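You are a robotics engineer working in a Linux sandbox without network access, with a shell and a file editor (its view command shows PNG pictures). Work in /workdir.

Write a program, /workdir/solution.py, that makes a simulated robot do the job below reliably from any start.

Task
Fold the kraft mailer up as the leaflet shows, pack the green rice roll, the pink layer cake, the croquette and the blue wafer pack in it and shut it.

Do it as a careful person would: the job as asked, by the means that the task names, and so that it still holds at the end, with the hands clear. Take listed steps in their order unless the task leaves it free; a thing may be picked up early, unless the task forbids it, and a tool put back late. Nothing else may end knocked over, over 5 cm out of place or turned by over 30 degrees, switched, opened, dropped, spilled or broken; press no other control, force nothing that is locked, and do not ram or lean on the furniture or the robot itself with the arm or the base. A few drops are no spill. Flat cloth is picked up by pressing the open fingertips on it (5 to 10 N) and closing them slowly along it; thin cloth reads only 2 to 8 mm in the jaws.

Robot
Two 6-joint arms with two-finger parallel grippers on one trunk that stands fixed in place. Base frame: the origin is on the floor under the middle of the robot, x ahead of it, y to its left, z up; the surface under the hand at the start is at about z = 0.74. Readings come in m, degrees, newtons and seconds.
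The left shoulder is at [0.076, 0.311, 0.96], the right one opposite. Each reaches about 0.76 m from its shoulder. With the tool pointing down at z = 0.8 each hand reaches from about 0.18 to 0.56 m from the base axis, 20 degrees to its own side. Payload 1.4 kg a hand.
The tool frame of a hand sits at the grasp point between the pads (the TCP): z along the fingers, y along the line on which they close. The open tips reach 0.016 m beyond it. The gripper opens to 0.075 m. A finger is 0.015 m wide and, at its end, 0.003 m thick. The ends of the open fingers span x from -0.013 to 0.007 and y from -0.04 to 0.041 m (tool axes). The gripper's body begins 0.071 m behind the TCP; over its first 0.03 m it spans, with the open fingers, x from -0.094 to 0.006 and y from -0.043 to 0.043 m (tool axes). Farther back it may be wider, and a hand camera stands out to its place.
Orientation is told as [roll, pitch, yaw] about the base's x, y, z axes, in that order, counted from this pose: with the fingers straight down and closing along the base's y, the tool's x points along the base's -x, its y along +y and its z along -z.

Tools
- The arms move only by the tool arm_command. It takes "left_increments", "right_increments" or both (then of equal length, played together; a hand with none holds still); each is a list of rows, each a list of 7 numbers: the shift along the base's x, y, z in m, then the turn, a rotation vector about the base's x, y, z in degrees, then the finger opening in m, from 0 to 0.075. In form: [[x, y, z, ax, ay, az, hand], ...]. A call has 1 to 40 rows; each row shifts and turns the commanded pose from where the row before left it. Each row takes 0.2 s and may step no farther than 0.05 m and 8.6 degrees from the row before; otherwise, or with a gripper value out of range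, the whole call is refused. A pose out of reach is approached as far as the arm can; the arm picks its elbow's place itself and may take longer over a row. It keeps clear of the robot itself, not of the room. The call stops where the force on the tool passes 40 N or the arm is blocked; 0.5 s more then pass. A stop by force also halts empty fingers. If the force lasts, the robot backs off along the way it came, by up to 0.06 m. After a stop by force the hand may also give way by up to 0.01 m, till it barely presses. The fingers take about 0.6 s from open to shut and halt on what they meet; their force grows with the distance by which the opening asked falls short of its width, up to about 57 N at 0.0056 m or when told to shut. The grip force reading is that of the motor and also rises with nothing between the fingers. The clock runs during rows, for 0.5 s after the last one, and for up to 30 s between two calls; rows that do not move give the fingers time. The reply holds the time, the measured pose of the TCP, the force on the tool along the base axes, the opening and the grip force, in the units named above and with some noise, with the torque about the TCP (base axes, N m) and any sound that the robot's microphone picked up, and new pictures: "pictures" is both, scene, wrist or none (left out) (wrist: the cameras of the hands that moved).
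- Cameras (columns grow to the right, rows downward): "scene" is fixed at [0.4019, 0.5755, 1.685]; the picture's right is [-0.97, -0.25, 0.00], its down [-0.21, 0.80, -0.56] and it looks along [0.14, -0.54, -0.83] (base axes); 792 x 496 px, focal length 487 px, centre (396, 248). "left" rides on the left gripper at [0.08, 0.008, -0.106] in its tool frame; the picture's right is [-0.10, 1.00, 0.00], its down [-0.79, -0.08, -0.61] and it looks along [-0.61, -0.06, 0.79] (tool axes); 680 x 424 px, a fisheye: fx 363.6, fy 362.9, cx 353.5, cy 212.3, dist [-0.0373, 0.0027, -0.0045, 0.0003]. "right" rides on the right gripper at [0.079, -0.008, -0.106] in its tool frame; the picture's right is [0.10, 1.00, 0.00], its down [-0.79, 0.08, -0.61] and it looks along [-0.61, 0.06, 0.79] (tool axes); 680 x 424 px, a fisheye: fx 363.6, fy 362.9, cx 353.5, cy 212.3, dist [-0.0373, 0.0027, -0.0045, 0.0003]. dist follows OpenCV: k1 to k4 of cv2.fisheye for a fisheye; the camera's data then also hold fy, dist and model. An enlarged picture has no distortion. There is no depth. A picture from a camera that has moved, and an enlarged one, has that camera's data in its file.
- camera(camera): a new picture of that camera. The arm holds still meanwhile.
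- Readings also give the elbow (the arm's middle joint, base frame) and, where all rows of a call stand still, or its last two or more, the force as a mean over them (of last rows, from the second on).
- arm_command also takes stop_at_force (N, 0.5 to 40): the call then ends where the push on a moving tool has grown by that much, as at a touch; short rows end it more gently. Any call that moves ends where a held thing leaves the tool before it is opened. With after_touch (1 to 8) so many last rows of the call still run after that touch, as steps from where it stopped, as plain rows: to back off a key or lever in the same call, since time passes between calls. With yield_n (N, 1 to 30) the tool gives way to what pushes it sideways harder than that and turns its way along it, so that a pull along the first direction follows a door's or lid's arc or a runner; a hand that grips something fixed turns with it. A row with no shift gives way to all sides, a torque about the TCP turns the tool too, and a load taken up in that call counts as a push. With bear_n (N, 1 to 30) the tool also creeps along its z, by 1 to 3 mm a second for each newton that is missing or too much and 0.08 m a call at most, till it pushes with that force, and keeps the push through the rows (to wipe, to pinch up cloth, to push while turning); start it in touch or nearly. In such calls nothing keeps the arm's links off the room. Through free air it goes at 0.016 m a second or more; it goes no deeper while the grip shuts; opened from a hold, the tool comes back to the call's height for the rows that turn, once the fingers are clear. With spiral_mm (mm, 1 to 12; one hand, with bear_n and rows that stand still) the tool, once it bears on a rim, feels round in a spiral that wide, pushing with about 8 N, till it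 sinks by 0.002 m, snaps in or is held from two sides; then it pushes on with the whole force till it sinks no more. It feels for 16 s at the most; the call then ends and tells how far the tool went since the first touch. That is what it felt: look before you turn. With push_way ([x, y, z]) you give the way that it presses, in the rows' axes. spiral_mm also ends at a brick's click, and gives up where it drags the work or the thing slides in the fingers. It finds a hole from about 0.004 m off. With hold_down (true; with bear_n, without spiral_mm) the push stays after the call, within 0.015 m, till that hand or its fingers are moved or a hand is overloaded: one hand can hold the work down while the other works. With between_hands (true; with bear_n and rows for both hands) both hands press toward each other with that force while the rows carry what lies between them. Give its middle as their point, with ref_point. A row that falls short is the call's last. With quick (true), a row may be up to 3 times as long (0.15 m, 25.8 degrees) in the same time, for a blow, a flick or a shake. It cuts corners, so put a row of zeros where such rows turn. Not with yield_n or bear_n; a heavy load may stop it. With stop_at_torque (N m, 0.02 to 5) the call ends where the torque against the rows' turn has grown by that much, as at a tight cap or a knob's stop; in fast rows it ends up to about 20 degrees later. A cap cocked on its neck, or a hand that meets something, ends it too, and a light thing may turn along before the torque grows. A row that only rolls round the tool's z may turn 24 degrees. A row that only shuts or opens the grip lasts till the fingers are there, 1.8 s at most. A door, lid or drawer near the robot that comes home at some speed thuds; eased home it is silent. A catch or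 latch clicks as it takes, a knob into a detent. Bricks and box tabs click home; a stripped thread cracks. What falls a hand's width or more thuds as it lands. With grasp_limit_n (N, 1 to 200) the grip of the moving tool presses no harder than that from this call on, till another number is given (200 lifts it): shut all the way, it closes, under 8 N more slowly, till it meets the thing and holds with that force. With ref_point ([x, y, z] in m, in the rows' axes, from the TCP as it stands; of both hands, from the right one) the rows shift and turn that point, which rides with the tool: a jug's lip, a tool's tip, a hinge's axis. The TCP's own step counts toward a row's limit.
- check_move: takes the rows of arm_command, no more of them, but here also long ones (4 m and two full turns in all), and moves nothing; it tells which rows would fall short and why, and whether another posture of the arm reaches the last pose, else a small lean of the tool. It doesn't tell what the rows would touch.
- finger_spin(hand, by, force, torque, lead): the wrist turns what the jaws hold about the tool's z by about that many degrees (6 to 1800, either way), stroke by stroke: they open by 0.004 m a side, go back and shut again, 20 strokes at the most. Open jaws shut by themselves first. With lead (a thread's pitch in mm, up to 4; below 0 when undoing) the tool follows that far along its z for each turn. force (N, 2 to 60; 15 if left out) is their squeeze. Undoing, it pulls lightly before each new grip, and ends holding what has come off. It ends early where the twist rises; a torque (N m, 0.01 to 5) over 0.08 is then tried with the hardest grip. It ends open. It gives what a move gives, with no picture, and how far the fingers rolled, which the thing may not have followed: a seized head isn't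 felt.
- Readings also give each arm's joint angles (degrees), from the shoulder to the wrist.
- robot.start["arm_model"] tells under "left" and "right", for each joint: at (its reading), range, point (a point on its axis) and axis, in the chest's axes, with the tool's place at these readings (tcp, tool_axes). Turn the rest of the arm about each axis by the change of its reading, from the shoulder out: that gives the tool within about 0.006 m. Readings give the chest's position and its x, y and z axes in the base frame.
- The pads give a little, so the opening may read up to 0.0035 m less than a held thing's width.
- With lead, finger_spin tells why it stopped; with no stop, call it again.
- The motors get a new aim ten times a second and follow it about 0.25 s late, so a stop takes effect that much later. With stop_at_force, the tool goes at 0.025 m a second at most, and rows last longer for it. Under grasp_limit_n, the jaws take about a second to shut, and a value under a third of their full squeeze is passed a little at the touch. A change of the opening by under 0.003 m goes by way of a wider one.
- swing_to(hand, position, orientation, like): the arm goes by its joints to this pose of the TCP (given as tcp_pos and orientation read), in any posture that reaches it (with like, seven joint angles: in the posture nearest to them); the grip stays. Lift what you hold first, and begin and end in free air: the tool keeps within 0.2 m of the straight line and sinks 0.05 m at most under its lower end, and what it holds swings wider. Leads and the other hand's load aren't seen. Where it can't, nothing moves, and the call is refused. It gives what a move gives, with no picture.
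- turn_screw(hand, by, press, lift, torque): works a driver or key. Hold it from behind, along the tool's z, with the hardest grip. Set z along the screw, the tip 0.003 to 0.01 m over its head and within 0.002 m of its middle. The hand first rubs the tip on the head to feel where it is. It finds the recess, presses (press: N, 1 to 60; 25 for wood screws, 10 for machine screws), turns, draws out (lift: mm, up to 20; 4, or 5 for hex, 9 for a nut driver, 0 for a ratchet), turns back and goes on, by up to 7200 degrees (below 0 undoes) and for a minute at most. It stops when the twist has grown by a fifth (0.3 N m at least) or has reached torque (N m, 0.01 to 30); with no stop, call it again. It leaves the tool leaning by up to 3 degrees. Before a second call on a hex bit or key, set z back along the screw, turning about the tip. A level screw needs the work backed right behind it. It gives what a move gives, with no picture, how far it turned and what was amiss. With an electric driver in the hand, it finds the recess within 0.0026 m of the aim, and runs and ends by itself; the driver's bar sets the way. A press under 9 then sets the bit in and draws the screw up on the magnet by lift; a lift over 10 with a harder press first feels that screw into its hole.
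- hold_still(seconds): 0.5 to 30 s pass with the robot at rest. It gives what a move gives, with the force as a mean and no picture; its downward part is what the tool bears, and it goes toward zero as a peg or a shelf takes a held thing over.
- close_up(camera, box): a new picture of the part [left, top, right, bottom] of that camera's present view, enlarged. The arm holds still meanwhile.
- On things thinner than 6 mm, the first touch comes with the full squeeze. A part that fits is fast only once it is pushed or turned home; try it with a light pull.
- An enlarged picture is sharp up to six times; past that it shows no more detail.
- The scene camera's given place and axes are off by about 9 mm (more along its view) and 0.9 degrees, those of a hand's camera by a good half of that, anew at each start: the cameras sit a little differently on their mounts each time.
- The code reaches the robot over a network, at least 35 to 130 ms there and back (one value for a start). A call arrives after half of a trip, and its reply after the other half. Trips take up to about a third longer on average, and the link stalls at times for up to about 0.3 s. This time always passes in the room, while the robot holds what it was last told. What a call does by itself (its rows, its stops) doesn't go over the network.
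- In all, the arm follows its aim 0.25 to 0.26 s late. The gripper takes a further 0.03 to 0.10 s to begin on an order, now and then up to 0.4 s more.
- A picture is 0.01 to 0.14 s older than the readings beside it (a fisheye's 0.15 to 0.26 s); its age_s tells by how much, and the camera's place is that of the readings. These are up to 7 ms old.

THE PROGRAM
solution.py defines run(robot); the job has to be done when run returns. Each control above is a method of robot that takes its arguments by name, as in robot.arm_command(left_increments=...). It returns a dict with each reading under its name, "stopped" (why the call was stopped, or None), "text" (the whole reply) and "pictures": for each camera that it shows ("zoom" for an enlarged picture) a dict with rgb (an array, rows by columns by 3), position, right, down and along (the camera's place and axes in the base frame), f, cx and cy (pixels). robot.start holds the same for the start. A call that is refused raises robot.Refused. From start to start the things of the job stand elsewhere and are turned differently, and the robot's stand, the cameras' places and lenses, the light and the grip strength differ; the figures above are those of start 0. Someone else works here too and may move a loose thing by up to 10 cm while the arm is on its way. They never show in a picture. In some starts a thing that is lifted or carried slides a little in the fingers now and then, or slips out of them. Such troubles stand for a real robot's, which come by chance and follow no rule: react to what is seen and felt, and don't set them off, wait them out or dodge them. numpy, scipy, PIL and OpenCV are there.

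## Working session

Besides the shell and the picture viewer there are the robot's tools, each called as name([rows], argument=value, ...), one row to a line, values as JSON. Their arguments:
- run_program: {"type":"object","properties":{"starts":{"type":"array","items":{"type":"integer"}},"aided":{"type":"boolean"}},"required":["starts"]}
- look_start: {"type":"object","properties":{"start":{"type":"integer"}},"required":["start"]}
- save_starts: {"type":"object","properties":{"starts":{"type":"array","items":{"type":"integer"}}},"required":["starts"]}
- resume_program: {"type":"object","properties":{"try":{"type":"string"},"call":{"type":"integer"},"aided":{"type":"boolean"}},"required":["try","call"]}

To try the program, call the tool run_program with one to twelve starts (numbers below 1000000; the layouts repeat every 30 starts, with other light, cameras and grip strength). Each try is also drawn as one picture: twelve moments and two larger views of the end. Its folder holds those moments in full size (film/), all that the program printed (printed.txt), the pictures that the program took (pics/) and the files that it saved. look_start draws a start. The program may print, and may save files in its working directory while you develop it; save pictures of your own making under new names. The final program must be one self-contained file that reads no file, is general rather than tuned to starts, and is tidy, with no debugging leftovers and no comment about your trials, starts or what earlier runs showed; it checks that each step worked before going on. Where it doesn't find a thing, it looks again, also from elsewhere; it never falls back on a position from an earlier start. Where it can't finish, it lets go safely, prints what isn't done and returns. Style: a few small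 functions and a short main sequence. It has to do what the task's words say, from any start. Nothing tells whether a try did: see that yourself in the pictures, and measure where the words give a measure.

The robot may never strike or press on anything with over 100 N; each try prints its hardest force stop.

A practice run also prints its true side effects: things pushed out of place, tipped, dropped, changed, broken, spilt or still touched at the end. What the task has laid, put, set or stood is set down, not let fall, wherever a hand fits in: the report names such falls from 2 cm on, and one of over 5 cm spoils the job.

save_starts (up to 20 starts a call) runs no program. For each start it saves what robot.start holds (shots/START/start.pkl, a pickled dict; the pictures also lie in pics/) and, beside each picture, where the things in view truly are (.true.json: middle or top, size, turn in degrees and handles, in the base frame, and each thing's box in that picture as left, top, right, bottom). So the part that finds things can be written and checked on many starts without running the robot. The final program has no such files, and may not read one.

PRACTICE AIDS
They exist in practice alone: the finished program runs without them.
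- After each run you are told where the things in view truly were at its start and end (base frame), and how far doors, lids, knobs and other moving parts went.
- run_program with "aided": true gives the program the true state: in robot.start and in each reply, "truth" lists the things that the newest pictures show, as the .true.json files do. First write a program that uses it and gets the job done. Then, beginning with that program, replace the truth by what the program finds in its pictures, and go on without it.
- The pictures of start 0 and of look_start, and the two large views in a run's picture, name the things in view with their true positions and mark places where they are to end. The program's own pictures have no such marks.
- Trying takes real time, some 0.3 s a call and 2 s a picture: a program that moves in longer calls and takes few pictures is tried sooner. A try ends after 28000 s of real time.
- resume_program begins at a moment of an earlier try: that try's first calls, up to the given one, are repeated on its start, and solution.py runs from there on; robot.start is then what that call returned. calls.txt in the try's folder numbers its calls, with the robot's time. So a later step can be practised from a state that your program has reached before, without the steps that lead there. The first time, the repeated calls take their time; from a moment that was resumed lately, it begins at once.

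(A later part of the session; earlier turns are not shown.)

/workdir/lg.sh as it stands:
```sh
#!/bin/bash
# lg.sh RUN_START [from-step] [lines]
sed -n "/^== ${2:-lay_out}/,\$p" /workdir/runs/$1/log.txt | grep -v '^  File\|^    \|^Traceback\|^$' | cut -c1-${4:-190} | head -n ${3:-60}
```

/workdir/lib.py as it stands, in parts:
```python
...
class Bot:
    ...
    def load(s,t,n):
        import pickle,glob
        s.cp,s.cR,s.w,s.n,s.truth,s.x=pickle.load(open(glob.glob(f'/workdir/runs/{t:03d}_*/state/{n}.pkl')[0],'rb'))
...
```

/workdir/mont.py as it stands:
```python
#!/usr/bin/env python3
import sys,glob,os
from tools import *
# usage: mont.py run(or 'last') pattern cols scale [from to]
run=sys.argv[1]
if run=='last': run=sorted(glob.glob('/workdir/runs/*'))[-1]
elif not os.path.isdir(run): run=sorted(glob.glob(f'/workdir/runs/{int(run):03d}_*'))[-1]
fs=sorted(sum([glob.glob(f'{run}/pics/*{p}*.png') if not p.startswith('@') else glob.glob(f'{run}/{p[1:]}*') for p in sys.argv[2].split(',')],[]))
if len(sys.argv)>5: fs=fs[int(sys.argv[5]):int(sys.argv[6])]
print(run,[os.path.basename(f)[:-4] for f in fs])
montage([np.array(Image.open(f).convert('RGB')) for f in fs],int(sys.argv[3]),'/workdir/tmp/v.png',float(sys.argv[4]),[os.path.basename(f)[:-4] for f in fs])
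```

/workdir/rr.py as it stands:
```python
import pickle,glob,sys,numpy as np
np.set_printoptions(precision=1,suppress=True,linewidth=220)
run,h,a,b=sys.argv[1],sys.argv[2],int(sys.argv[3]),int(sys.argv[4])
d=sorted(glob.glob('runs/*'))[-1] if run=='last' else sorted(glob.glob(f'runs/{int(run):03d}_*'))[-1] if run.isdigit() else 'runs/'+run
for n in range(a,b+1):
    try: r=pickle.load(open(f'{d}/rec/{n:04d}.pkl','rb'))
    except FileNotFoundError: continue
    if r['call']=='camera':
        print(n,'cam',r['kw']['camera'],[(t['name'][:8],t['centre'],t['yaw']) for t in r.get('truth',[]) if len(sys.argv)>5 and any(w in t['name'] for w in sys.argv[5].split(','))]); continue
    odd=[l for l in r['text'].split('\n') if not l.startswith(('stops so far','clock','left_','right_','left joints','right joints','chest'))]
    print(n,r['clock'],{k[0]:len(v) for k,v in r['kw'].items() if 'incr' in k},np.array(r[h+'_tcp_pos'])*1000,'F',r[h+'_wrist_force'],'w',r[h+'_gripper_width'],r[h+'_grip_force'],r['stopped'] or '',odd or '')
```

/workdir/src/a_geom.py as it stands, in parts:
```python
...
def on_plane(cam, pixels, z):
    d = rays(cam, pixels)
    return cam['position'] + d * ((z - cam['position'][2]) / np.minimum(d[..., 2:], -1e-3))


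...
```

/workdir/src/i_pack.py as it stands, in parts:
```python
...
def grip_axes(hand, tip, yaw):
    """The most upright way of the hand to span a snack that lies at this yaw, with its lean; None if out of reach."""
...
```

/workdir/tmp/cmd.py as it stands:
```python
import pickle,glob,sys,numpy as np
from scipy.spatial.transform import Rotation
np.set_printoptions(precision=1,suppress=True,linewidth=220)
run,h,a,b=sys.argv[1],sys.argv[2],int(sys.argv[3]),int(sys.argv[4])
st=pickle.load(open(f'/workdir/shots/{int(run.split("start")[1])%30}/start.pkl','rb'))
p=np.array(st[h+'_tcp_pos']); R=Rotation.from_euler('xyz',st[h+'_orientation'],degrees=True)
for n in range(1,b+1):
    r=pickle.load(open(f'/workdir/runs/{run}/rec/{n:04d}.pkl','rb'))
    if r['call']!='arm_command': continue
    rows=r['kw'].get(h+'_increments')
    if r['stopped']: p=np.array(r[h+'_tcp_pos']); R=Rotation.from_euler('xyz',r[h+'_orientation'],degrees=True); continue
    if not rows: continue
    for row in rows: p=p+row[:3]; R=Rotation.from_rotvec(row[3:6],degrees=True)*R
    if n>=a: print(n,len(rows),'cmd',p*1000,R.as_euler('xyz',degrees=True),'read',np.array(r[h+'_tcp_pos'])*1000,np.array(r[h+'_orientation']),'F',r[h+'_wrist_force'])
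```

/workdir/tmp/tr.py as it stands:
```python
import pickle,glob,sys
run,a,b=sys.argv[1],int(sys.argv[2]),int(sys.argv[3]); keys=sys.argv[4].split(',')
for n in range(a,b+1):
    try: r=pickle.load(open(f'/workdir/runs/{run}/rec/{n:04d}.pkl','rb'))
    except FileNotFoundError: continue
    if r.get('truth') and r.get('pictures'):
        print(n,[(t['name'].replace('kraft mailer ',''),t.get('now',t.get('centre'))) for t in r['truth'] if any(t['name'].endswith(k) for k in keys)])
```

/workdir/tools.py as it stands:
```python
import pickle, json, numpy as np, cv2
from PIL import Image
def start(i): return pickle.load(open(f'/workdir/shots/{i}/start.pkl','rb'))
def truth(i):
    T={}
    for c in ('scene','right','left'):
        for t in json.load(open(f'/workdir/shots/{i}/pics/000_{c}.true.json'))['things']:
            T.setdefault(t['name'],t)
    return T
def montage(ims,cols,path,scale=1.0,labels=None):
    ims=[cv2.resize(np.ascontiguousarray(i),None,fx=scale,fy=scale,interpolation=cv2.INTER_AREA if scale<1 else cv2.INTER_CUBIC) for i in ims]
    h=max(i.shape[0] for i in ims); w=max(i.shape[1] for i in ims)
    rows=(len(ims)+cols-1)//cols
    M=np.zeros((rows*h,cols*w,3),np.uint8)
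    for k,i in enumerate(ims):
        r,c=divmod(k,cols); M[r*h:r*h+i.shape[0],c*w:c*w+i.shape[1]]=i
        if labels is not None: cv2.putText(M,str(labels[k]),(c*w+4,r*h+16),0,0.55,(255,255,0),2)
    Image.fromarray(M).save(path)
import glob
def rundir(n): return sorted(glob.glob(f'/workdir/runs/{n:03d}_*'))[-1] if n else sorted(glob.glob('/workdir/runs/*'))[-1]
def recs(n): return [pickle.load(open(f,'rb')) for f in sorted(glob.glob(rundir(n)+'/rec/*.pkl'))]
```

```bash
cd /workdir; python3 tmp/cmd.py 079_start0 left 226 236; python3 tmp/cmd.py 079_start0 right 244 266 | cut -c1-170; python3 tmp/tr.py 079_start0 216 262 "kraft mailer,rice roll,back wall,lid,wing"; python3 mont.py runs/079_start0 @ov/0228,@ov/0234,@ov/0247,@ov/0252 2 1
```

```text
226 5 cmd [425.7 183.4 859.6] [ 24.5  -2.6 -90.8] read [421.6 182.3 852. ] [ 23.5  -1.4 -90.6] F [3.9, -2.1, -1.3]
227 6 cmd [429.2  23.1 855.4] [ 22.7  -2.7 -90.7] read [425.8  24.5 851.1] [ 22.5  -2.1 -91. ] F [-4.5, 6.6, -0.7]
229 2 cmd [464.6  24.7 837.8] [ 22.3  -2.6 -90.6] read [461.2  24.3 832.6] [ 22.5  -1.8 -90.4] F [-6.5, 5.5, -0.7]
230 5 cmd [464.2  25.1 800.5] [ 22.5  -2.7 -90.6] read [460.4  24.5 797.8] [ 22.4  -1.7 -90.4] F [-1.5, 0.3, 0.6]
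231 6 cmd [472.   23.8 761.1] [ 22.8  -2.9 -90.6] read [468.2  22.8 766.4] [ 22.7  -1.7 -90.3] F [-7.1, 7.2, 5.5]
232 5 cmd [472.   23.8 761.1] [ 22.8  -2.9 -90.6] read [473.7  21.2 769.1] [ 24.2  -1.9 -90.4] F [-1.0, 0.4, 3.3]
233 6 cmd [421.1  21.7 861.6] [ 22.6  -2.7 -90.5] read [419.6  20.  857.1] [ 22.3  -1.9 -90.5] F [2.4, -0.3, -2.3]
235 6 cmd [369.8 235.5 972.9] [  3.3  -2.2 -90.7] read [365.3 236.5 962.4] [  2.6  -0.9 -90.9] F [1.8, -1.8, -0.6]
244 5 cmd [ 541.9 -360.   820.8] [-1.4  1.5 64.2] read [ 539.9 -359.   818. ] [-0.6  1.4 64.3] F [-1.9, -0.5, -1.7]
245 6 cmd [ 426.9 -208.1  855.7] [-22.9   1.8  89.4] read [ 427.5 -208.6  858.6] [-22.2   1.4  89.8] F [5.2, 2.1, -0.4]
246 6 cmd [435.8 -31.8 851.4] [-22.6   2.   89.6] read [435.9 -33.9 853.5] [-22.1   1.5  90. ] F [-4.0, -4.6, -0.8]
248 2 cmd [471.1 -25.3 838.6] [-22.4   1.5  89.7] read [471.9 -25.7 841.5] [-22.4   1.3  89.9] F [-7.1, -7.3, -1.2]
249 5 cmd [470.7 -25.7 801. ] [-22.5   1.4  89.7] read [471.6 -23.9 805.3] [-22.6   1.1  90. ] F [0.7, 0.5, 0.5]
250 6 cmd [478.5 -24.4 761.6] [-22.8   1.1  89.7] read [481.5 -20.1 781.8] [-23.9   0.2  89.9] F [0.5, 1.3, 5.6]
251 4 cmd [435.6 -29.7 858.5] [-23.1   1.5  89.4] read [435.6 -27.2 856.9] [-22.4   0.9  89.8] F [3.7, 3.3, -0.9]
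253 2 cmd [478.1 -23.  838.5] [-22.3   1.5  90.7] read [478.2 -21.1 840.8] [-22.6   0.9  90.7] F [-7.8, -7.5, -0.3]
254 5 cmd [477.7 -23.3 800.9] [-22.5   1.4  90.6] read [479.2 -20.  806.1] [-22.6   1.1  90.7] F [1.0, 1.2, 0.9]
255 6 cmd [485.8 -21.6 761.8] [-22.8   1.1  90.6] read [490.2 -15.7 781.5] [-24.4   0.   90.6] F [-3.9, -2.1, 5.1]
256 4 cmd [442.7 -27.6 858.4] [-23.    1.6  90.3] read [445.8 -27.  857. ] [-22.6   1.1  90.7] F [-2.3, -1.6, -0.9]
258 2 cmd [485.4 -20.2 839.2] [-22.9   1.7  86.6] read [484. -19. 841.] [-22.6   1.1  87.3] F [-6.3, -6.6, -0.1]
259 5 cmd [485.1 -20.4 801.5] [-23.    1.5  86.6] read [485.6 -18.5 807.5] [-22.8   0.9  86.9] F [0.9, 0.6, 1.7]
260 6 cmd [493.3 -18.9 762.3] [-23.2   1.4  87.3] read [496.2 -13.5 781.4] [-23.8   0.4  87.3] F [-5.9, -4.7, 4.9]
261 4 cmd [449.3 -20.9 858.5] [-23.1   1.5  87.2] read [450.8 -19.3 856.2] [-22.7   1.   87.4] F [3.5, 2.8, 0.5]
263 2 cmd [492.2 -14.  838.2] [-22.4   1.4  87.6] read [491.9 -14.8 839.6] [-22.5   1.   87.4] F [-7.6, -7.4, 0.4]
264 5 cmd [492.1 -14.2 800.5] [-22.5   1.3  87.6] read [493.4 -12.4 805.8] [-22.6   0.9  87.4] F [-1.2, -1.0, 0.9]
265 6 cmd [500.2 -12.8 761.7] [-22.9   1.   87.5] read [504.2  -8.3 781.5] [-23.8  -0.1  87.4] F [-3.7, -2.3, 4.4]
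216 [('kraft mailer', [0.449, -0.008, 0.741]), ('green rice roll', [0.519, 0.379, 0.754]), ('right lid wing', 0.3), ('left lid wing', 0.5), ('lid', 0.0)]
218 [('kraft mailer', [0.449, -0.008, 0.741]), ('green rice roll', [0.519, 0.379, 0.754]), ('right lid wing', 0.3), ('lid', 0.0), ('left lid wing', 0.5)]
220 [('kraft mailer', [0.449, -0.008, 0.741]), ('green rice roll', [0.519, 0.379, 0.754]), ('right lid wing', 0.3), ('left lid wing', 0.5), ('lid', 0.0)]
222 [('kraft mailer', [0.449, -0.008, 0.741]), ('green rice roll', [0.519, 0.379, 0.754]), ('right lid wing', 0.3), ('left lid wing', 0.5)]
228 [('kraft mailer', [0.449, -0.008, 0.741]), ('green rice roll', [0.432, 0.031, 0.841]), ('lid', 0.0), ('left lid wing', 0.5), ('back wall', 88.9)]
234 [('kraft mailer', [0.453, -0.011, 0.741]), ('green rice roll', [0.471, 0.028, 0.752]), ('lid', 0.0), ('left lid wing', 0.5), ('back wall', 88.9)]
237 [('kraft mailer', [0.453, -0.011, 0.741]), ('green rice roll', [0.471, 0.028, 0.752]), ('left lid wing', 0.5), ('lid', 0.0)]
239 [('kraft mailer', [0.453, -0.011, 0.741]), ('green rice roll', [0.471, 0.028, 0.752]), ('left lid wing', 0.5), ('right lid wing', 0.3)]
241 [('kraft mailer', [0.453, -0.011, 0.741]), ('green rice roll', [0.471, 0.028, 0.752]), ('left lid wing', 0.5), ('right lid wing', 0.3)]
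247 [('kraft mailer', [0.453, -0.011, 0.741]), ('green rice roll', [0.471, 0.028, 0.752]), ('lid', 0.0), ('back wall', 88.9), ('right lid wing', 0.3)]
252 [('kraft mailer', [0.461, -0.007, 0.741]), ('green rice roll', [0.478, 0.032, 0.752]), ('lid', 0.0), ('back wall', 88.9), ('right lid wing', 0.3)]
257 [('kraft mailer', [0.469, -0.002, 0.741]), ('green rice roll', [0.488, 0.036, 0.752]), ('lid', 0.0), ('right lid wing', 0.3), ('back wall', 88.9)]
262 [('kraft mailer', [0.476, 0.003, 0.741]), ('green rice roll', [0.495, 0.04, 0.752]), ('lid', 0.0), ('right lid wing', 0.3), ('back wall', 88.9)]
runs/079_start0 ['0228_left', '0234_left', '0247_right', '0252_right']
```

View /workdir/tmp/v.png

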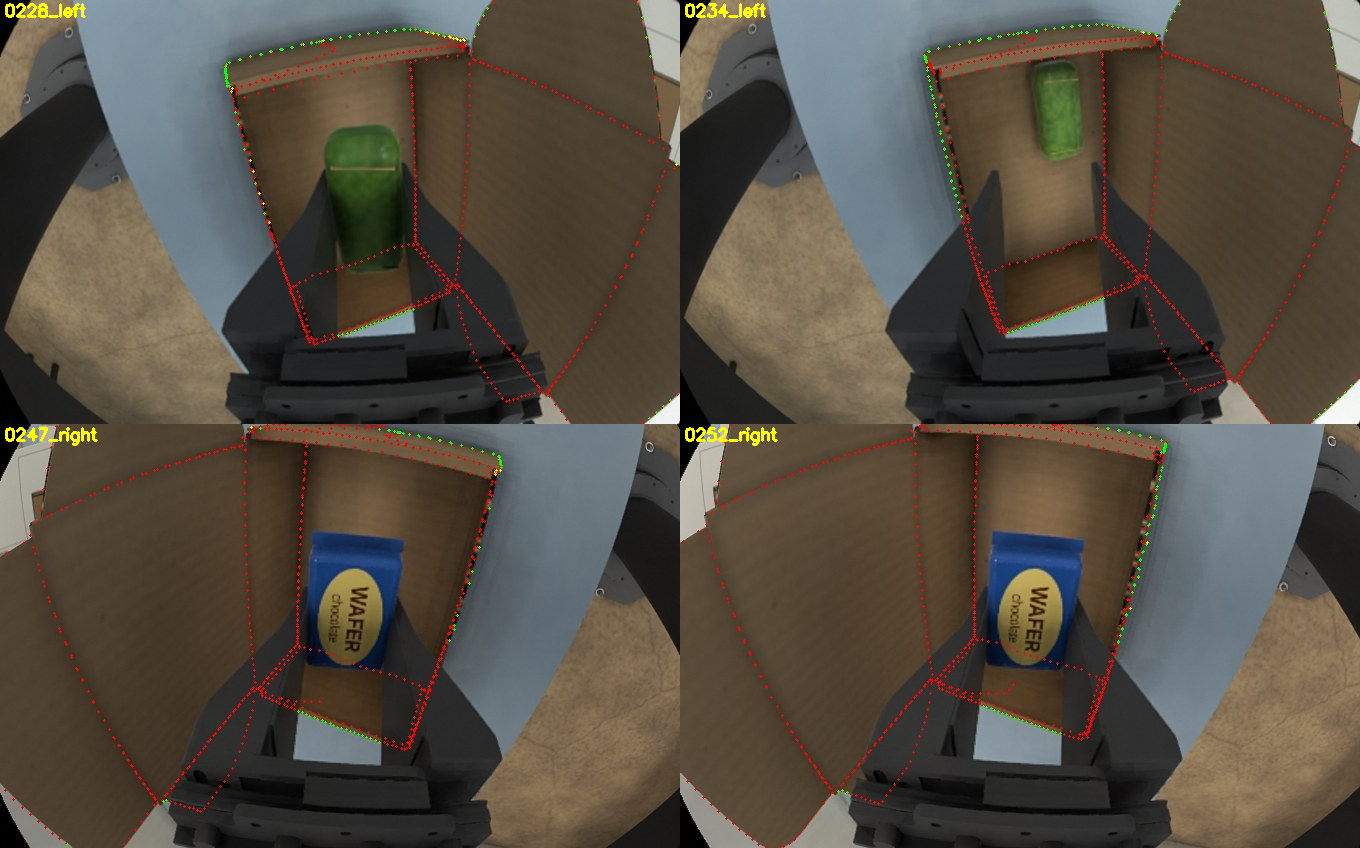

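```bash
cd /workdir; ./lg.sh 079_start29 pack 30 200; python3 rr.py 079_start29 right 196 232 wafer | cut -c1-200
```

```text
== pack 176
pick green rice roll 0.06 (array([409.5, 372.1, 753.5]), -74, np.float64(0.95)) [0.408, 0.37, 0.754] 106.0
pick green rice roll 0.026 (array([409.5, 373. , 753.5]), -73, np.float64(0.93)) [0.408, 0.37, 0.754] 106.0
188 l109 1.00 E(443,5,-90) T-E(-0,3,0)
held green rice roll 0.0277 (array([ 2.9, -2.8,  6.5]), -88, np.float64(0.84))
194 l118 1.00 E(444,5,-90) T-E(0,2,0)
packed green rice roll (array([-42.2,  26.1,  12. ]), -89, np.float64(0.96))
pick blue wafer pack 0.06 (array([ 664.2, -449.4,  753.5]), 62, np.float64(0.84)) [0.664, -0.449, 0.753] -116.0
pick blue wafer pack 0.06 (array([ 582.2, -443.6,  753.5]), 40, np.float64(0.82)) [0.584, -0.437, 0.753] -140.0
pick blue wafer pack 0.026 (array([ 579. , -444.5,  753.5]), 40, np.float64(0.78)) [0.584, -0.437, 0.753] -140.0
pick blue wafer pack 0.06 (array([ 582.9, -443.1,  753.5]), 40, np.float64(0.82)) [0.585, -0.437, 0.753] -140.0
pick blue wafer pack 0.026 (array([ 578.8, -444.7,  753.5]), 40, np.float64(0.79)) [0.585, -0.437, 0.753] -140.0
pick blue wafer pack 0.06 (array([ 584.9, -443.4,  753.5]), 40, np.float64(0.83)) [0.585, -0.437, 0.753] -140.0
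pick blue wafer pack 0.026 (array([ 583.7, -444.4,  753.5]), 40, np.float64(0.82)) [0.585, -0.437, 0.753] -140.0
pick blue wafer pack 0.06 (array([ 583.4, -443.6,  753.5]), 40, np.float64(0.82)) [0.586, -0.437, 0.753] -140.0
pick blue wafer pack 0.026 (array([ 577.5, -446.1,  753.5]), 40, np.float64(0.77)) [0.586, -0.437, 0.753] -140.0
pick blue wafer pack 0.06 (array([ 583.1, -444. ,  753.5]), 40, np.float64(0.83)) [0.586, -0.438, 0.753] -140.0
pick blue wafer pack 0.026 (array([ 580.9, -445.4,  753.5]), 39, np.float64(0.79)) [0.586, -0.438, 0.753] -140.0
RETRY pack the blue wafer pack could not be packed
265 l186 r173 s87 0.65 E(446,6,-90) T-E(-2,1,0)
pick green rice roll 0.06 (array([498.6, -28.1, 753.5]), 72, np.float64(0.72)) [0.499, -0.017, 0.754] 70.0
pick green rice roll 0.06 None [0.466, -0.087, 0.752] 41.0
pick green rice roll 0.06 (array([470.3, -93.6, 753.5]), 41, np.float64(0.97)) [0.466, -0.089, 0.753] 40.0
  ! 279  left hand out of reach, approached as far as the arm can: row 2 (row 2: the arm would meet the other arm; short by 0.005 m and 4.0
pick green rice roll 0.06 (array([ 473.3, -101.3,  753.5]), 37, np.float64(0.95)) [0.47, -0.096, 0.753] 38.0
  ! 281  left hand out of reach, approached as far as the arm can: row 1 (row 1: the arm would meet the other arm; short by 0.044 m and 5.0
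pick green rice roll 0.026 (array([ 473.6, -100.3,  753.5]), 38, np.float64(0.98)) [0.47, -0.096, 0.753] 38.0
  ! 283  left hand out of reach, approached as far as the arm can: row 1 (row 1: the arm would meet the other arm; short by 0.01 m and 0.0 
  ! 284  left hand out of reach, approached as far as the arm can: row 1 (row 1: the arm would meet the other arm; short by 0.009 m and 1.0
pick green rice roll 0.06 (array([ 474.3, -102.5,  753.5]), 38, np.float64(0.98)) [0.474, -0.101, 0.752] 35.0
196 379.3 {'r': 13} [ 376.8 -375.   997. ] F [-3.2, 1.0, -1.4] w 0.0002 42.3  
197 cam right [('blue waf', [0.664, -0.449, 0.753], -116.0)]
198 cam scene [('blue waf', [0.664, -0.449, 0.753], -116.0)]
199 382.4 {'r': 10} [ 645.9 -452.1  822.6] F [-12.2, 2.4, 0.7] w 0.0622 0.0  
200 cam right [('blue waf', [0.664, -0.449, 0.753], -116.0)]
201 383.3 {'r': 1} [ 646.  -452.   822.9] F [-5.0, 0.9, -0.2] w 0.0622 0.1  
202 387.3 {'r': 16} [ 654.5 -441.   815.9] F [7.8, -1.8, -0.6] w 0.0001 42.2  
203 cam right [('blue waf', [0.664, -0.449, 0.753], -116.0)]
204 388.4 {'r': 2} [ 646.1 -463.1  792.1] F [-8.1, 1.7, 2.3] w 0.0001 42.5  
205 389.6 {'r': 3} [ 648.6 -463.9  777.1] F [0.2, 0.6, 1.4] w 0.0001 42.0  
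206 391.4 {'r': 6} [ 602.6 -451.6  776. ] F [5.4, -1.0, 2.1] w 0.0001 42.1  
207 392.6 {'r': 3} [ 602.3 -449.3  837.5] F [1.2, -0.6, -1.3] w 0.0001 41.8  
208 395.2 {'r': 10} [ 377.5 -376.4  999.6] F [5.8, -2.2, 0.7] w 0.0001 42.6  
209 cam right [('blue waf', [0.621, -0.441, 0.753], -124.0)]
210 cam scene [('blue waf', [0.621, -0.441, 0.753], -124.0)]
211 398.0 {'r': 9} [ 602.6 -449.   818.2] F [-10.4, 2.7, 1.0] w 0.0001 42.7  
212 cam right [('blue waf', [0.621, -0.441, 0.753], -124.0)]
213 398.9 {'r': 1} [ 606.1 -456.3  793. ] F [-1.3, 0.7, 1.0] w 0.0001 42.4  
214 400.1 {'r': 3} [ 606.8 -456.7  777.5] F [-1.7, 0.6, 1.7] w 0.0001 41.8  
215 401.9 {'r': 6} [ 562.4 -443.7  776.3] F [6.0, -1.9, 2.1] w 0.0001 42.3  
216 403.1 {'r': 3} [ 561.5 -441.3  838.3] F [-4.8, 0.1, -1.9] w 0.0001 42.2  
217 405.5 {'r': 9} [ 376.6 -376.1  999.3] F [5.5, -0.4, 1.2] w 0.0001 42.6  
218 cam right [('blue waf', [0.584, -0.437, 0.753], -140.0)]
219 407.8 {'r': 7} [ 574.3 -442.3  825.2] F [-10.3, 4.3, -1.0] w 0.0629 0.0  
220 cam right [('blue waf', [0.584, -0.437, 0.753], -140.0)]
221 408.8 {'r': 1} [ 573.5 -442.2  787.5] F [-1.1, 0.2, 2.4] w 0.0629 0.1  
222 cam right [('blue waf', [0.584, -0.437, 0.753], -140.0)]
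223 410.3 {'r': 4} [ 573.7 -444.7  784.8] F [2.6, -2.3, 9.3] w 0.0625 0.5  
224 411.9 {'r': 5} [ 570.8 -444.6  815.7] F [-0.1, 0.9, -1.6] w 0.0629 0.1  
225 414.0 {'r': 7} [ 377.3 -373.6  999. ] F [-2.8, 0.1, -3.0] w 0.0 42.1  
226 cam right [('blue waf', [0.585, -0.437, 0.753], -140.0)]
227 416.1 {'r': 7} [ 571.4 -441.8  824.4] F [-1.9, 1.0, 1.2] w 0.0618 0.1  
228 cam right [('blue waf', [0.585, -0.437, 0.753], -140.0)]
229 417.1 {'r': 1} [ 572.6 -444.2  789. ] F [-1.9, 1.3, 2.1] w 0.0618 0.1  
230 cam right [('blue waf', [0.585, -0.437, 0.753], -140.0)]
231 418.7 {'r': 4} [ 573.7 -444.5  784.3] F [3.9, -2.0, 9.0] w 0.0617 0.1  
232 420.3 {'r': 5} [ 570.7 -444.9  816.1] F [9.4, -2.3, -1.4] w 0.0619 0.1  
```

```bash
cd /workdir; ls runs/079_start29/pics | sed -n '1,200p' | tr '\n' ' ' | cut -c1-900; python3 mont.py runs/079_start29 0220_right,0222_right,0210_scene,220_right,222_right,210_scene,198_scene 2 1
```

```text
000_left.json 000_left.png 000_right.json 000_right.png 000_scene.json 000_scene.png 002_left.json 002_left.png 003_right.json 003_right.png 004_scene.json 004_scene.png 013_left.json 013_left.png 014_right.json 014_right.png 015_scene.json 015_scene.png 024_left.json 024_left.png 025_right.json 025_right.png 026_scene.json 026_scene.png 034_left.json 034_left.png 035_right.json 035_right.png 036_scene.json 036_scene.png 044_left.json 044_left.png 045_right.json 045_right.png 046_scene.json 046_scene.png 052_left.json 052_left.png 063_left.json 063_left.png 072_right.json 072_right.png 083_right.json 083_right.png 089_scene.json 089_scene.png 095_left.json 095_left.png 096_right.json 096_right.png 106_right.json 106_right.png 111_left.json 111_left.png 112_right.json 112_right.png 119_left.json 119_left.png 127_scene.json 127_scene.png 129_right.json 129_right.png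 136_left.json 136_left.
runs/079_start29 ['198_scene']
```

View /workdir/tmp/v.png

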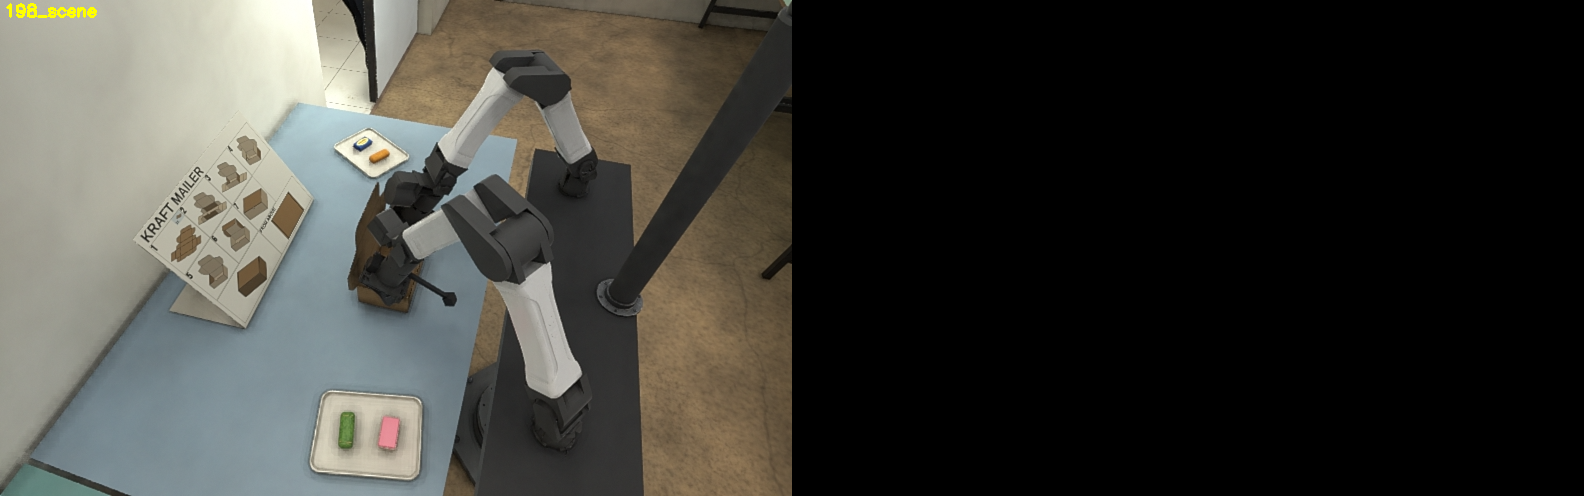

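```bash
cd /workdir; cat > rp.py <<'E'
import sys,pickle,numpy as np
from tools import montage
run=sys.argv[1]; ims=[];names=[]
for n in sys.argv[2].split(','):
    r=pickle.load(open(f'/workdir/runs/{run}/rec/{int(n):04d}.pkl','rb'))
    for c,p in r['pictures'].items(): ims.append(p['rgb']); names.append(f'{n} {c}')
montage(ims,int(sys.argv[3]),'/workdir/tmp/v.png',float(sys.argv[4]),names)
E
python3 rp.py 079_start29 197,210,220,222 2 0.9
```

```text
(no output)
```

View /workdir/tmp/v.png

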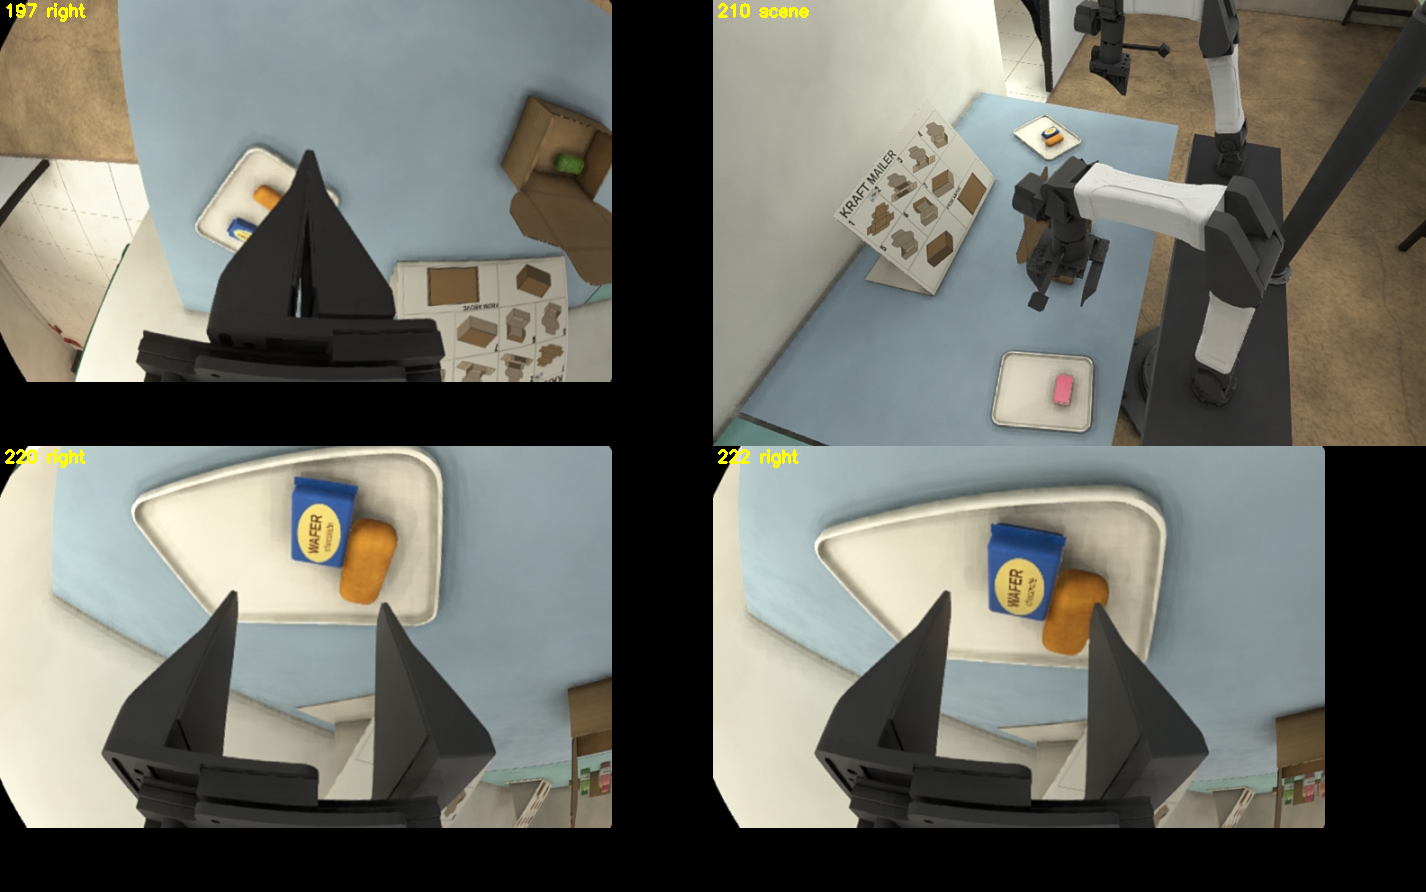

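```bash
cd /workdir; ls shots/0 shots/0/pics; cat > tmp/sn.py <<'E'
import sys,json; sys.path.insert(0,'/workdir')
from dev import *
class F: start=pickle.load(open('/workdir/shots/0/start.pkl','rb'))
rig=Rig(F)
for s in range(30):
    T={}
    for f in _g.glob(f'/workdir/shots/{s}/pics/*.true.json'):
        d=json.load(open(f)); d=d if isinstance(d,list) else d.get('things',d)
        for t in d: T[t['name']]=t
    out=[]
    for n in ('green rice roll','pink layer cake','croquette','blue wafer pack'):
        sn=[k for k in SNACKS if k.name==n][0]; t=T.get(n)
        if not t: out.append('   ?   '); continue
        ax=grip_axes(rig.hands[sn.hand],np.array([*t['centre'][:2],TABLE+0.007]),t['yaw'])
        out.append('%s(%.2f,%5.2f,%4.0f)%s'%(n[0],*t['centre'][:2],t['yaw'],' FAR' if ax is None else ' %3.0f'%np.degrees(np.arccos(-ax[2,2]))))
    print(s,*out)
print([ (k,T[k].get('size')) for k in T if 'mailer ' not in k])
E
sed -i 's/_g.glob/__import__("glob").glob/' tmp/sn.py; python3 tmp/sn.py
```

```text
shots/0:
pics
start.pkl

shots/0/pics:
000_left.json
000_left.png
000_left.true.json
000_right.json
000_right.png
000_right.true.json
000_scene.json
000_scene.png
000_scene.true.json
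0 g(0.52, 0.38, -67)   0 p(0.59, 0.41, -76)  26 c(0.60,-0.41,  52)  25 b(0.54,-0.36,  61)   0
1 g(0.46, 0.34,  56)   0 p(0.39, 0.39,  47)   0 c(0.48,-0.41,-115)   0 b(0.56,-0.44,-106)   6
2 g(0.36, 0.43,-121)   0 p(0.42, 0.38,-130)   0 c(0.57,-0.42,  -6)  25 b(0.57,-0.34,   3)  13
3 g(0.44, 0.46, 161)   0 p(0.41, 0.39, 152)   0 c(0.43,-0.30, 137)   0 b(0.38,-0.36, 146)   0
4 g(0.35, 0.27, -37)   0 p(0.40, 0.33, -46)   0 c(0.38,-0.53, -72)   0 b(0.45,-0.50, -63)   0
5 g(0.45, 0.24, -73)   0 p(0.53, 0.26, -82)   0 c(0.34,-0.49,-105)   0 b(0.41,-0.51, -96)   0
6 g(0.47, 0.37, -94)   0 p(0.55, 0.36,-103)   0 c(0.36,-0.32,-151)   0 b(0.41,-0.39,-142)   0
7 g(0.46, 0.50, 127)   0 p(0.39, 0.45, 118)   0 c(0.54,-0.32,  66)   0 b(0.47,-0.29,  75)   0
8 g(0.42, 0.21, -32)   0 p(0.47, 0.27, -41)   0 c(0.53,-0.57,  71)  25 b(0.45,-0.55,  80)   0
9 g(0.46, 0.40,   2)   0 p(0.47, 0.48,  -7)   0 c(0.35,-0.30,-104)   0 b(0.43,-0.31, -95)   0
10 g(0.44, 0.43,-138)   0 p(0.49, 0.37,-147)   0 c(0.44,-0.45, -38)   0 b(0.48,-0.39, -29)   0
11 g(0.49, 0.46, 170)   0 p(0.47, 0.38, 161)   0 c(0.29,-0.33, -32)   0 b(0.33,-0.26, -23)   0
12 g(0.36, 0.46,   2)   0 p(0.36, 0.54,  -7)   0 c(0.58,-0.35, 115)  13 b(0.51,-0.39, 124)   0
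13 g(0.45, 0.33,-113)   0 p(0.52, 0.30,-122)   0 c(0.40,-0.45,-110)   0 b(0.47,-0.47,-101)   0
14 g(0.27, 0.46,-104)   0 p(0.34, 0.43,-113)   0 c(0.41,-0.36, -83)   0 b(0.49,-0.35, -74)   0
15 g(0.44, 0.39, -84)   0 p(0.52, 0.40, -93)   0 c(0.41,-0.34, 159)   0 b(0.39,-0.42, 168)   0
16 g(0.66, 0.42,  68)  35 p(0.58, 0.46,  59)  25 c(0.54,-0.36,  32)   6 b(0.49,-0.29,  41)   0
17 g(0.65, 0.24,  35)  35 p(0.61, 0.31,  26)  25 c(0.50,-0.49,   1)  13 b(0.50,-0.41,  10)   0
18 g(0.42, 0.46,-168)   0 p(0.43, 0.38,-177)   0 c(0.29,-0.33, -71)   0 b(0.36,-0.30, -62)   0
19 g(0.58, 0.34, 115)   6 p(0.50, 0.32, 106)   0 c(0.55,-0.35, 136)  13 b(0.50,-0.41, 145)   0
20 g(0.53, 0.33, 151)   6 p(0.48, 0.27, 142)   0 c(0.56,-0.42, 146)  13 b(0.52,-0.49, 155)  13
21 g(0.52, 0.48, 141)   6 p(0.47, 0.42, 132)   0 c(0.70,-0.34, 124) FAR b(0.64,-0.39, 133)  26
22 g(0.59, 0.39,-104)   6 p(0.67, 0.37,-113) FAR c(0.53,-0.30, 156)   6 b(0.50,-0.38, 165)   0
23 g(0.48, 0.35, 150)   0 p(0.43, 0.29, 141)   0 c(0.67,-0.49, -72) FAR b(0.75,-0.47, -63) FAR
24 g(0.46, 0.33,  14)   0 p(0.45, 0.41,   5)   0 c(0.48,-0.50,  25)   0 b(0.44,-0.43,  34)   0
25 g(0.52, 0.18,  75)   0 p(0.44, 0.20,  66)   0 c(0.34,-0.51,-125)   0 b(0.41,-0.56,-116)   0
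26 g(0.57, 0.29,  -3)  13 p(0.58, 0.37, -11)  13 c(0.63,-0.43,  90)  35 b(0.55,-0.44,  99)   0
27 g(0.49, 0.23,  62)   0 p(0.43, 0.27,  53)   0 c(0.43,-0.47,-102)   0 b(0.51,-0.48, -93)   0
28 g(0.45, 0.49,  92)   0 p(0.37, 0.49,  83)   0 c(0.47,-0.28,-160)   0 b(0.50,-0.35,-151)   0
29 g(0.41, 0.37, 106)   0 p(0.33, 0.35,  97)   0 c(0.60,-0.41,-125)  25 b(0.66,-0.45,-116) FAR
[('kraft mailer', [0.183, 0.116, 0.002]), ('green rice roll', [0.066, 0.028, 0.021]), ('pink layer cake', [0.054, 0.032, 0.02]), ('croquette', [0.066, 0.027, 0.021]), ('blue wafer pack', [0.061, 0.032, 0.018]), ('snack tray', [0.15, 0.2, 0.011])]
```

```bash
cd /workdir; cat > tmp/wb.py <<'E'
import sys; sys.path.insert(0,'/workdir')
from dev import *
def table(p):
    rgb=cv2.blur(p['rgb'].astype(np.float32),(5,5))
    x,y,_=on_plane(p,np.indices(rgb.shape[:2])[::-1].transpose(1,2,0)+0.5,TABLE).transpose(2,0,1)
    c=rgb[(np.abs(x-0.5)<0.2)&(np.abs(y)<0.6)]
    c=c[c.mean(1)>0.6*np.percentile(c.mean(1),75)]
    blue=c[:,2]/c[:,0]; lo,hi=np.percentile(blue,[75,92])
    return np.median(c[(blue>=lo)&(blue<=hi)],0),c
A=[]
for s in range(30):
    st=pickle.load(open(f'/workdir/shots/{s}/start.pkl','rb')); out=[]
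    for c in ('left','right','scene'):
        t,px=table(st['pictures'][c]); A.append(t/t.mean())
        g=np.array([130,152,168])/t; px=px*g; w=(px[:,0]-px[:,2])/(px[:,0]+px[:,2]+40)
        out.append('%s K %.3f/%3.0f G %.2f T %.3f'%(t.round(),np.median(w[w>0.09]),np.median(px[w>0.09].mean(1)),np.median(px[w>0.09,1]/px[w>0.09,0]),np.median(w[w<-0.04])))
    print(s,' | '.join(out))
print(np.mean(A,0)*150)
E
python3 tmp/wb.py; python3 - <<'E'
import json,glob
S={}
for f in glob.glob('/workdir/shots/*/pics/*.true.json'):
    d=json.load(open(f)); d=d if isinstance(d,list) else d.get('things',d)
    for t in d:
        if 'size' in t and 'mailer ' not in t['name']: S.setdefault(t['name'],set()).add(tuple(t['size']))
print(S)
E
```

```text
0 [127. 147. 158.] K 0.167/127 G 0.88 T -0.109 | [114. 130. 139.] K 0.180/114 G 0.86 T -0.110 | [133. 149. 157.] K 0.170/118 G 0.88 T -0.110
1 [158. 174. 187.] K 0.157/123 G 0.88 T -0.109 | [126. 145. 158.] K 0.174/121 G 0.86 T -0.110 | [103. 114. 125.] K 0.177/119 G 0.87 T -0.110
2 [112. 117. 131.] K 0.187/134 G 0.85 T -0.107 | [125. 143. 162.] K 0.177/125 G 0.85 T -0.110 | [114. 134. 155.] K 0.181/131 G 0.85 T -0.110
3 [143. 157. 175.] K 0.165/119 G 0.88 T -0.111 | [141. 153. 166.] K 0.171/123 G 0.87 T -0.110 | [152. 167. 181.] K 0.165/120 G 0.88 T -0.111
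4 [114. 128. 141.] K 0.174/130 G 0.87 T -0.111 | [125. 141. 157.] K 0.182/131 G 0.85 T -0.110 | [124. 144. 162.] K 0.177/127 G 0.86 T -0.110
5 [116. 133. 154.] K 0.182/132 G 0.85 T -0.108 | [127. 142. 154.] K 0.178/126 G 0.86 T -0.111 | [125. 142. 156.] K 0.176/124 G 0.86 T -0.108
6 [128. 148. 165.] K 0.174/128 G 0.87 T -0.109 | [117. 145. 165.] K 0.173/125 G 0.86 T -0.111 | [127. 145. 160.] K 0.173/124 G 0.87 T -0.109
7 [134. 154. 165.] K 0.167/124 G 0.88 T -0.109 | [116. 135. 146.] K 0.182/122 G 0.85 T -0.108 | [134. 155. 166.] K 0.172/122 G 0.87 T -0.110
8 [154. 167. 179.] K 0.170/133 G 0.88 T -0.110 | [134. 136. 137.] K 0.172/120 G 0.88 T -0.111 | [149. 160. 166.] K 0.172/126 G 0.88 T -0.111
9 [111. 135. 147.] K 0.180/133 G 0.87 T -0.110 | [119. 133. 139.] K 0.180/136 G 0.87 T -0.108 | [141. 162. 170.] K 0.170/126 G 0.88 T -0.111
10 [ 99. 122. 140.] K 0.189/132 G 0.85 T -0.110 | [107. 127. 144.] K 0.185/127 G 0.85 T -0.110 | [140. 172. 200.] K 0.168/129 G 0.87 T -0.109
11 [121. 136. 152.] K 0.179/124 G 0.86 T -0.109 | [156. 179. 201.] K 0.170/114 G 0.86 T -0.111 | [114. 131. 138.] K 0.182/123 G 0.85 T -0.110
12 [157. 182. 197.] K 0.170/123 G 0.87 T -0.111 | [118. 138. 154.] K 0.177/125 G 0.86 T -0.110 | [117. 133. 142.] K 0.181/121 G 0.85 T -0.110
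13 [111. 141. 156.] K 0.168/127 G 0.87 T -0.107 | [147. 165. 173.] K 0.167/125 G 0.88 T -0.111 | [146. 164. 173.] K 0.169/123 G 0.88 T -0.110
14 [145. 175. 198.] K 0.172/126 G 0.86 T -0.109 | [134. 153. 165.] K 0.176/120 G 0.86 T -0.110 | [128. 149. 165.] K 0.172/128 G 0.87 T -0.110
15 [160. 180. 200.] K 0.159/119 G 0.88 T -0.111 | [145. 147. 152.] K 0.170/130 G 0.88 T -0.110 | [144. 168. 187.] K 0.163/119 G 0.88 T -0.111
16 [145. 174. 199.] K 0.168/127 G 0.87 T -0.110 | [124. 138. 151.] K 0.173/117 G 0.87 T -0.110 | [137. 155. 170.] K 0.168/119 G 0.87 T -0.111
17 [117. 135. 142.] K 0.174/123 G 0.86 T -0.108 | [103. 120. 129.] K 0.182/121 G 0.85 T -0.110 | [119. 137. 150.] K 0.172/122 G 0.86 T -0.109
18 [115. 138. 154.] K 0.186/131 G 0.85 T -0.108 | [111. 134. 150.] K 0.180/117 G 0.84 T -0.109 | [112. 134. 154.] K 0.184/129 G 0.85 T -0.109
19 [120. 134. 142.] K 0.181/130 G 0.86 T -0.109 | [116. 130. 139.] K 0.184/125 G 0.85 T -0.111 | [126. 145. 159.] K 0.177/128 G 0.86 T -0.111
20 [151. 167. 181.] K 0.172/133 G 0.88 T -0.109 | [127. 140. 150.] K 0.177/123 G 0.86 T -0.110 | [135. 149. 159.] K 0.175/117 G 0.87 T -0.110
21 [145. 158. 174.] K 0.167/124 G 0.88 T -0.111 | [143. 155. 170.] K 0.165/121 G 0.88 T -0.111 | [128. 140. 157.] K 0.170/122 G 0.87 T -0.110
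22 [122. 140. 151.] K 0.179/125 G 0.86 T -0.109 | [128. 146. 155.] K 0.161/124 G 0.88 T -0.108 | [112. 128. 138.] K 0.185/125 G 0.85 T -0.110
23 [172. 191. 205.] K 0.171/130 G 0.87 T -0.110 | [144. 163. 176.] K 0.172/127 G 0.87 T -0.110 | [126. 140. 151.] K 0.181/124 G 0.85 T -0.109
24 [139. 153. 168.] K 0.172/127 G 0.87 T -0.111 | [109. 129. 145.] K 0.182/125 G 0.85 T -0.111 | [125. 142. 158.] K 0.169/116 G 0.87 T -0.111
25 [123. 141. 152.] K 0.174/129 G 0.87 T -0.108 | [142. 166. 189.] K 0.170/117 G 0.87 T -0.110 | [129. 147. 162.] K 0.172/124 G 0.87 T -0.111
26 [143. 167. 187.] K 0.160/126 G 0.88 T -0.110 | [175. 207. 234.] K 0.157/122 G 0.88 T -0.110 | [164. 189. 208.] K 0.160/125 G 0.88 T -0.110
27 [140. 156. 168.] K 0.159/131 G 0.87 T -0.107 | [140. 153. 168.] K 0.172/120 G 0.87 T -0.111 | [141. 165. 175.] K 0.167/130 G 0.84 T -0.107
28 [111. 131. 146.] K 0.169/118 G 0.86 T -0.108 | [103. 131. 157.] K 0.186/125 G 0.84 T -0.103 | [122. 157. 183.] K 0.166/121 G 0.86 T -0.103
29 [135. 154. 161.] K 0.173/120 G 0.87 T -0.111 | [139. 153. 157.] K 0.175/117 G 0.87 T -0.110 | [132. 149. 155.] K 0.174/126 G 0.87 T -0.110
[132.7 151.5 165.8]
{'kraft mailer': {(0.183, 0.116, 0.002)}, 'green rice roll': {(0.066, 0.028, 0.021)}, 'pink layer cake': {(0.054, 0.032, 0.02)}, 'croquette': {(0.066, 0.027, 0.021)}, 'blue wafer pack': {(0.061, 0.032, 0.018)}, 'snack tray': {(0.15, 0.2, 0.011)}, 'guava juice bottle': {(0.046, 0.046, 0.108)}, 'mango juice bottle': {(0.046, 0.046, 0.108)}, 'melon juice bottle': {(0.046, 0.046, 0.108)}}
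```

```bash
cd /workdir; python3 - <<'E'
import json,glob
S={}
for f in sorted(glob.glob('/workdir/shots/*/pics/*.true.json')):
    d=json.load(open(f)); d=d if isinstance(d,list) else d.get('things',d)
    for t in d:
        if 'bottle' in t['name']: S.setdefault(int(f.split('/')[3]),set()).add((t['name'][:5],*t['centre']))
for k in sorted(S): print(k,S[k])
E
```

```text
2 {('mango', 0.4, 0.92, 0.794), ('guava', 0.4, 0.84, 0.794), ('guava', 0.31, 0.92, 0.794)}
27 {('guava', 0.35, 0.74, 0.794), ('melon', 0.44, 0.82, 0.794), ('mango', 0.35, 0.82, 0.794)}
```

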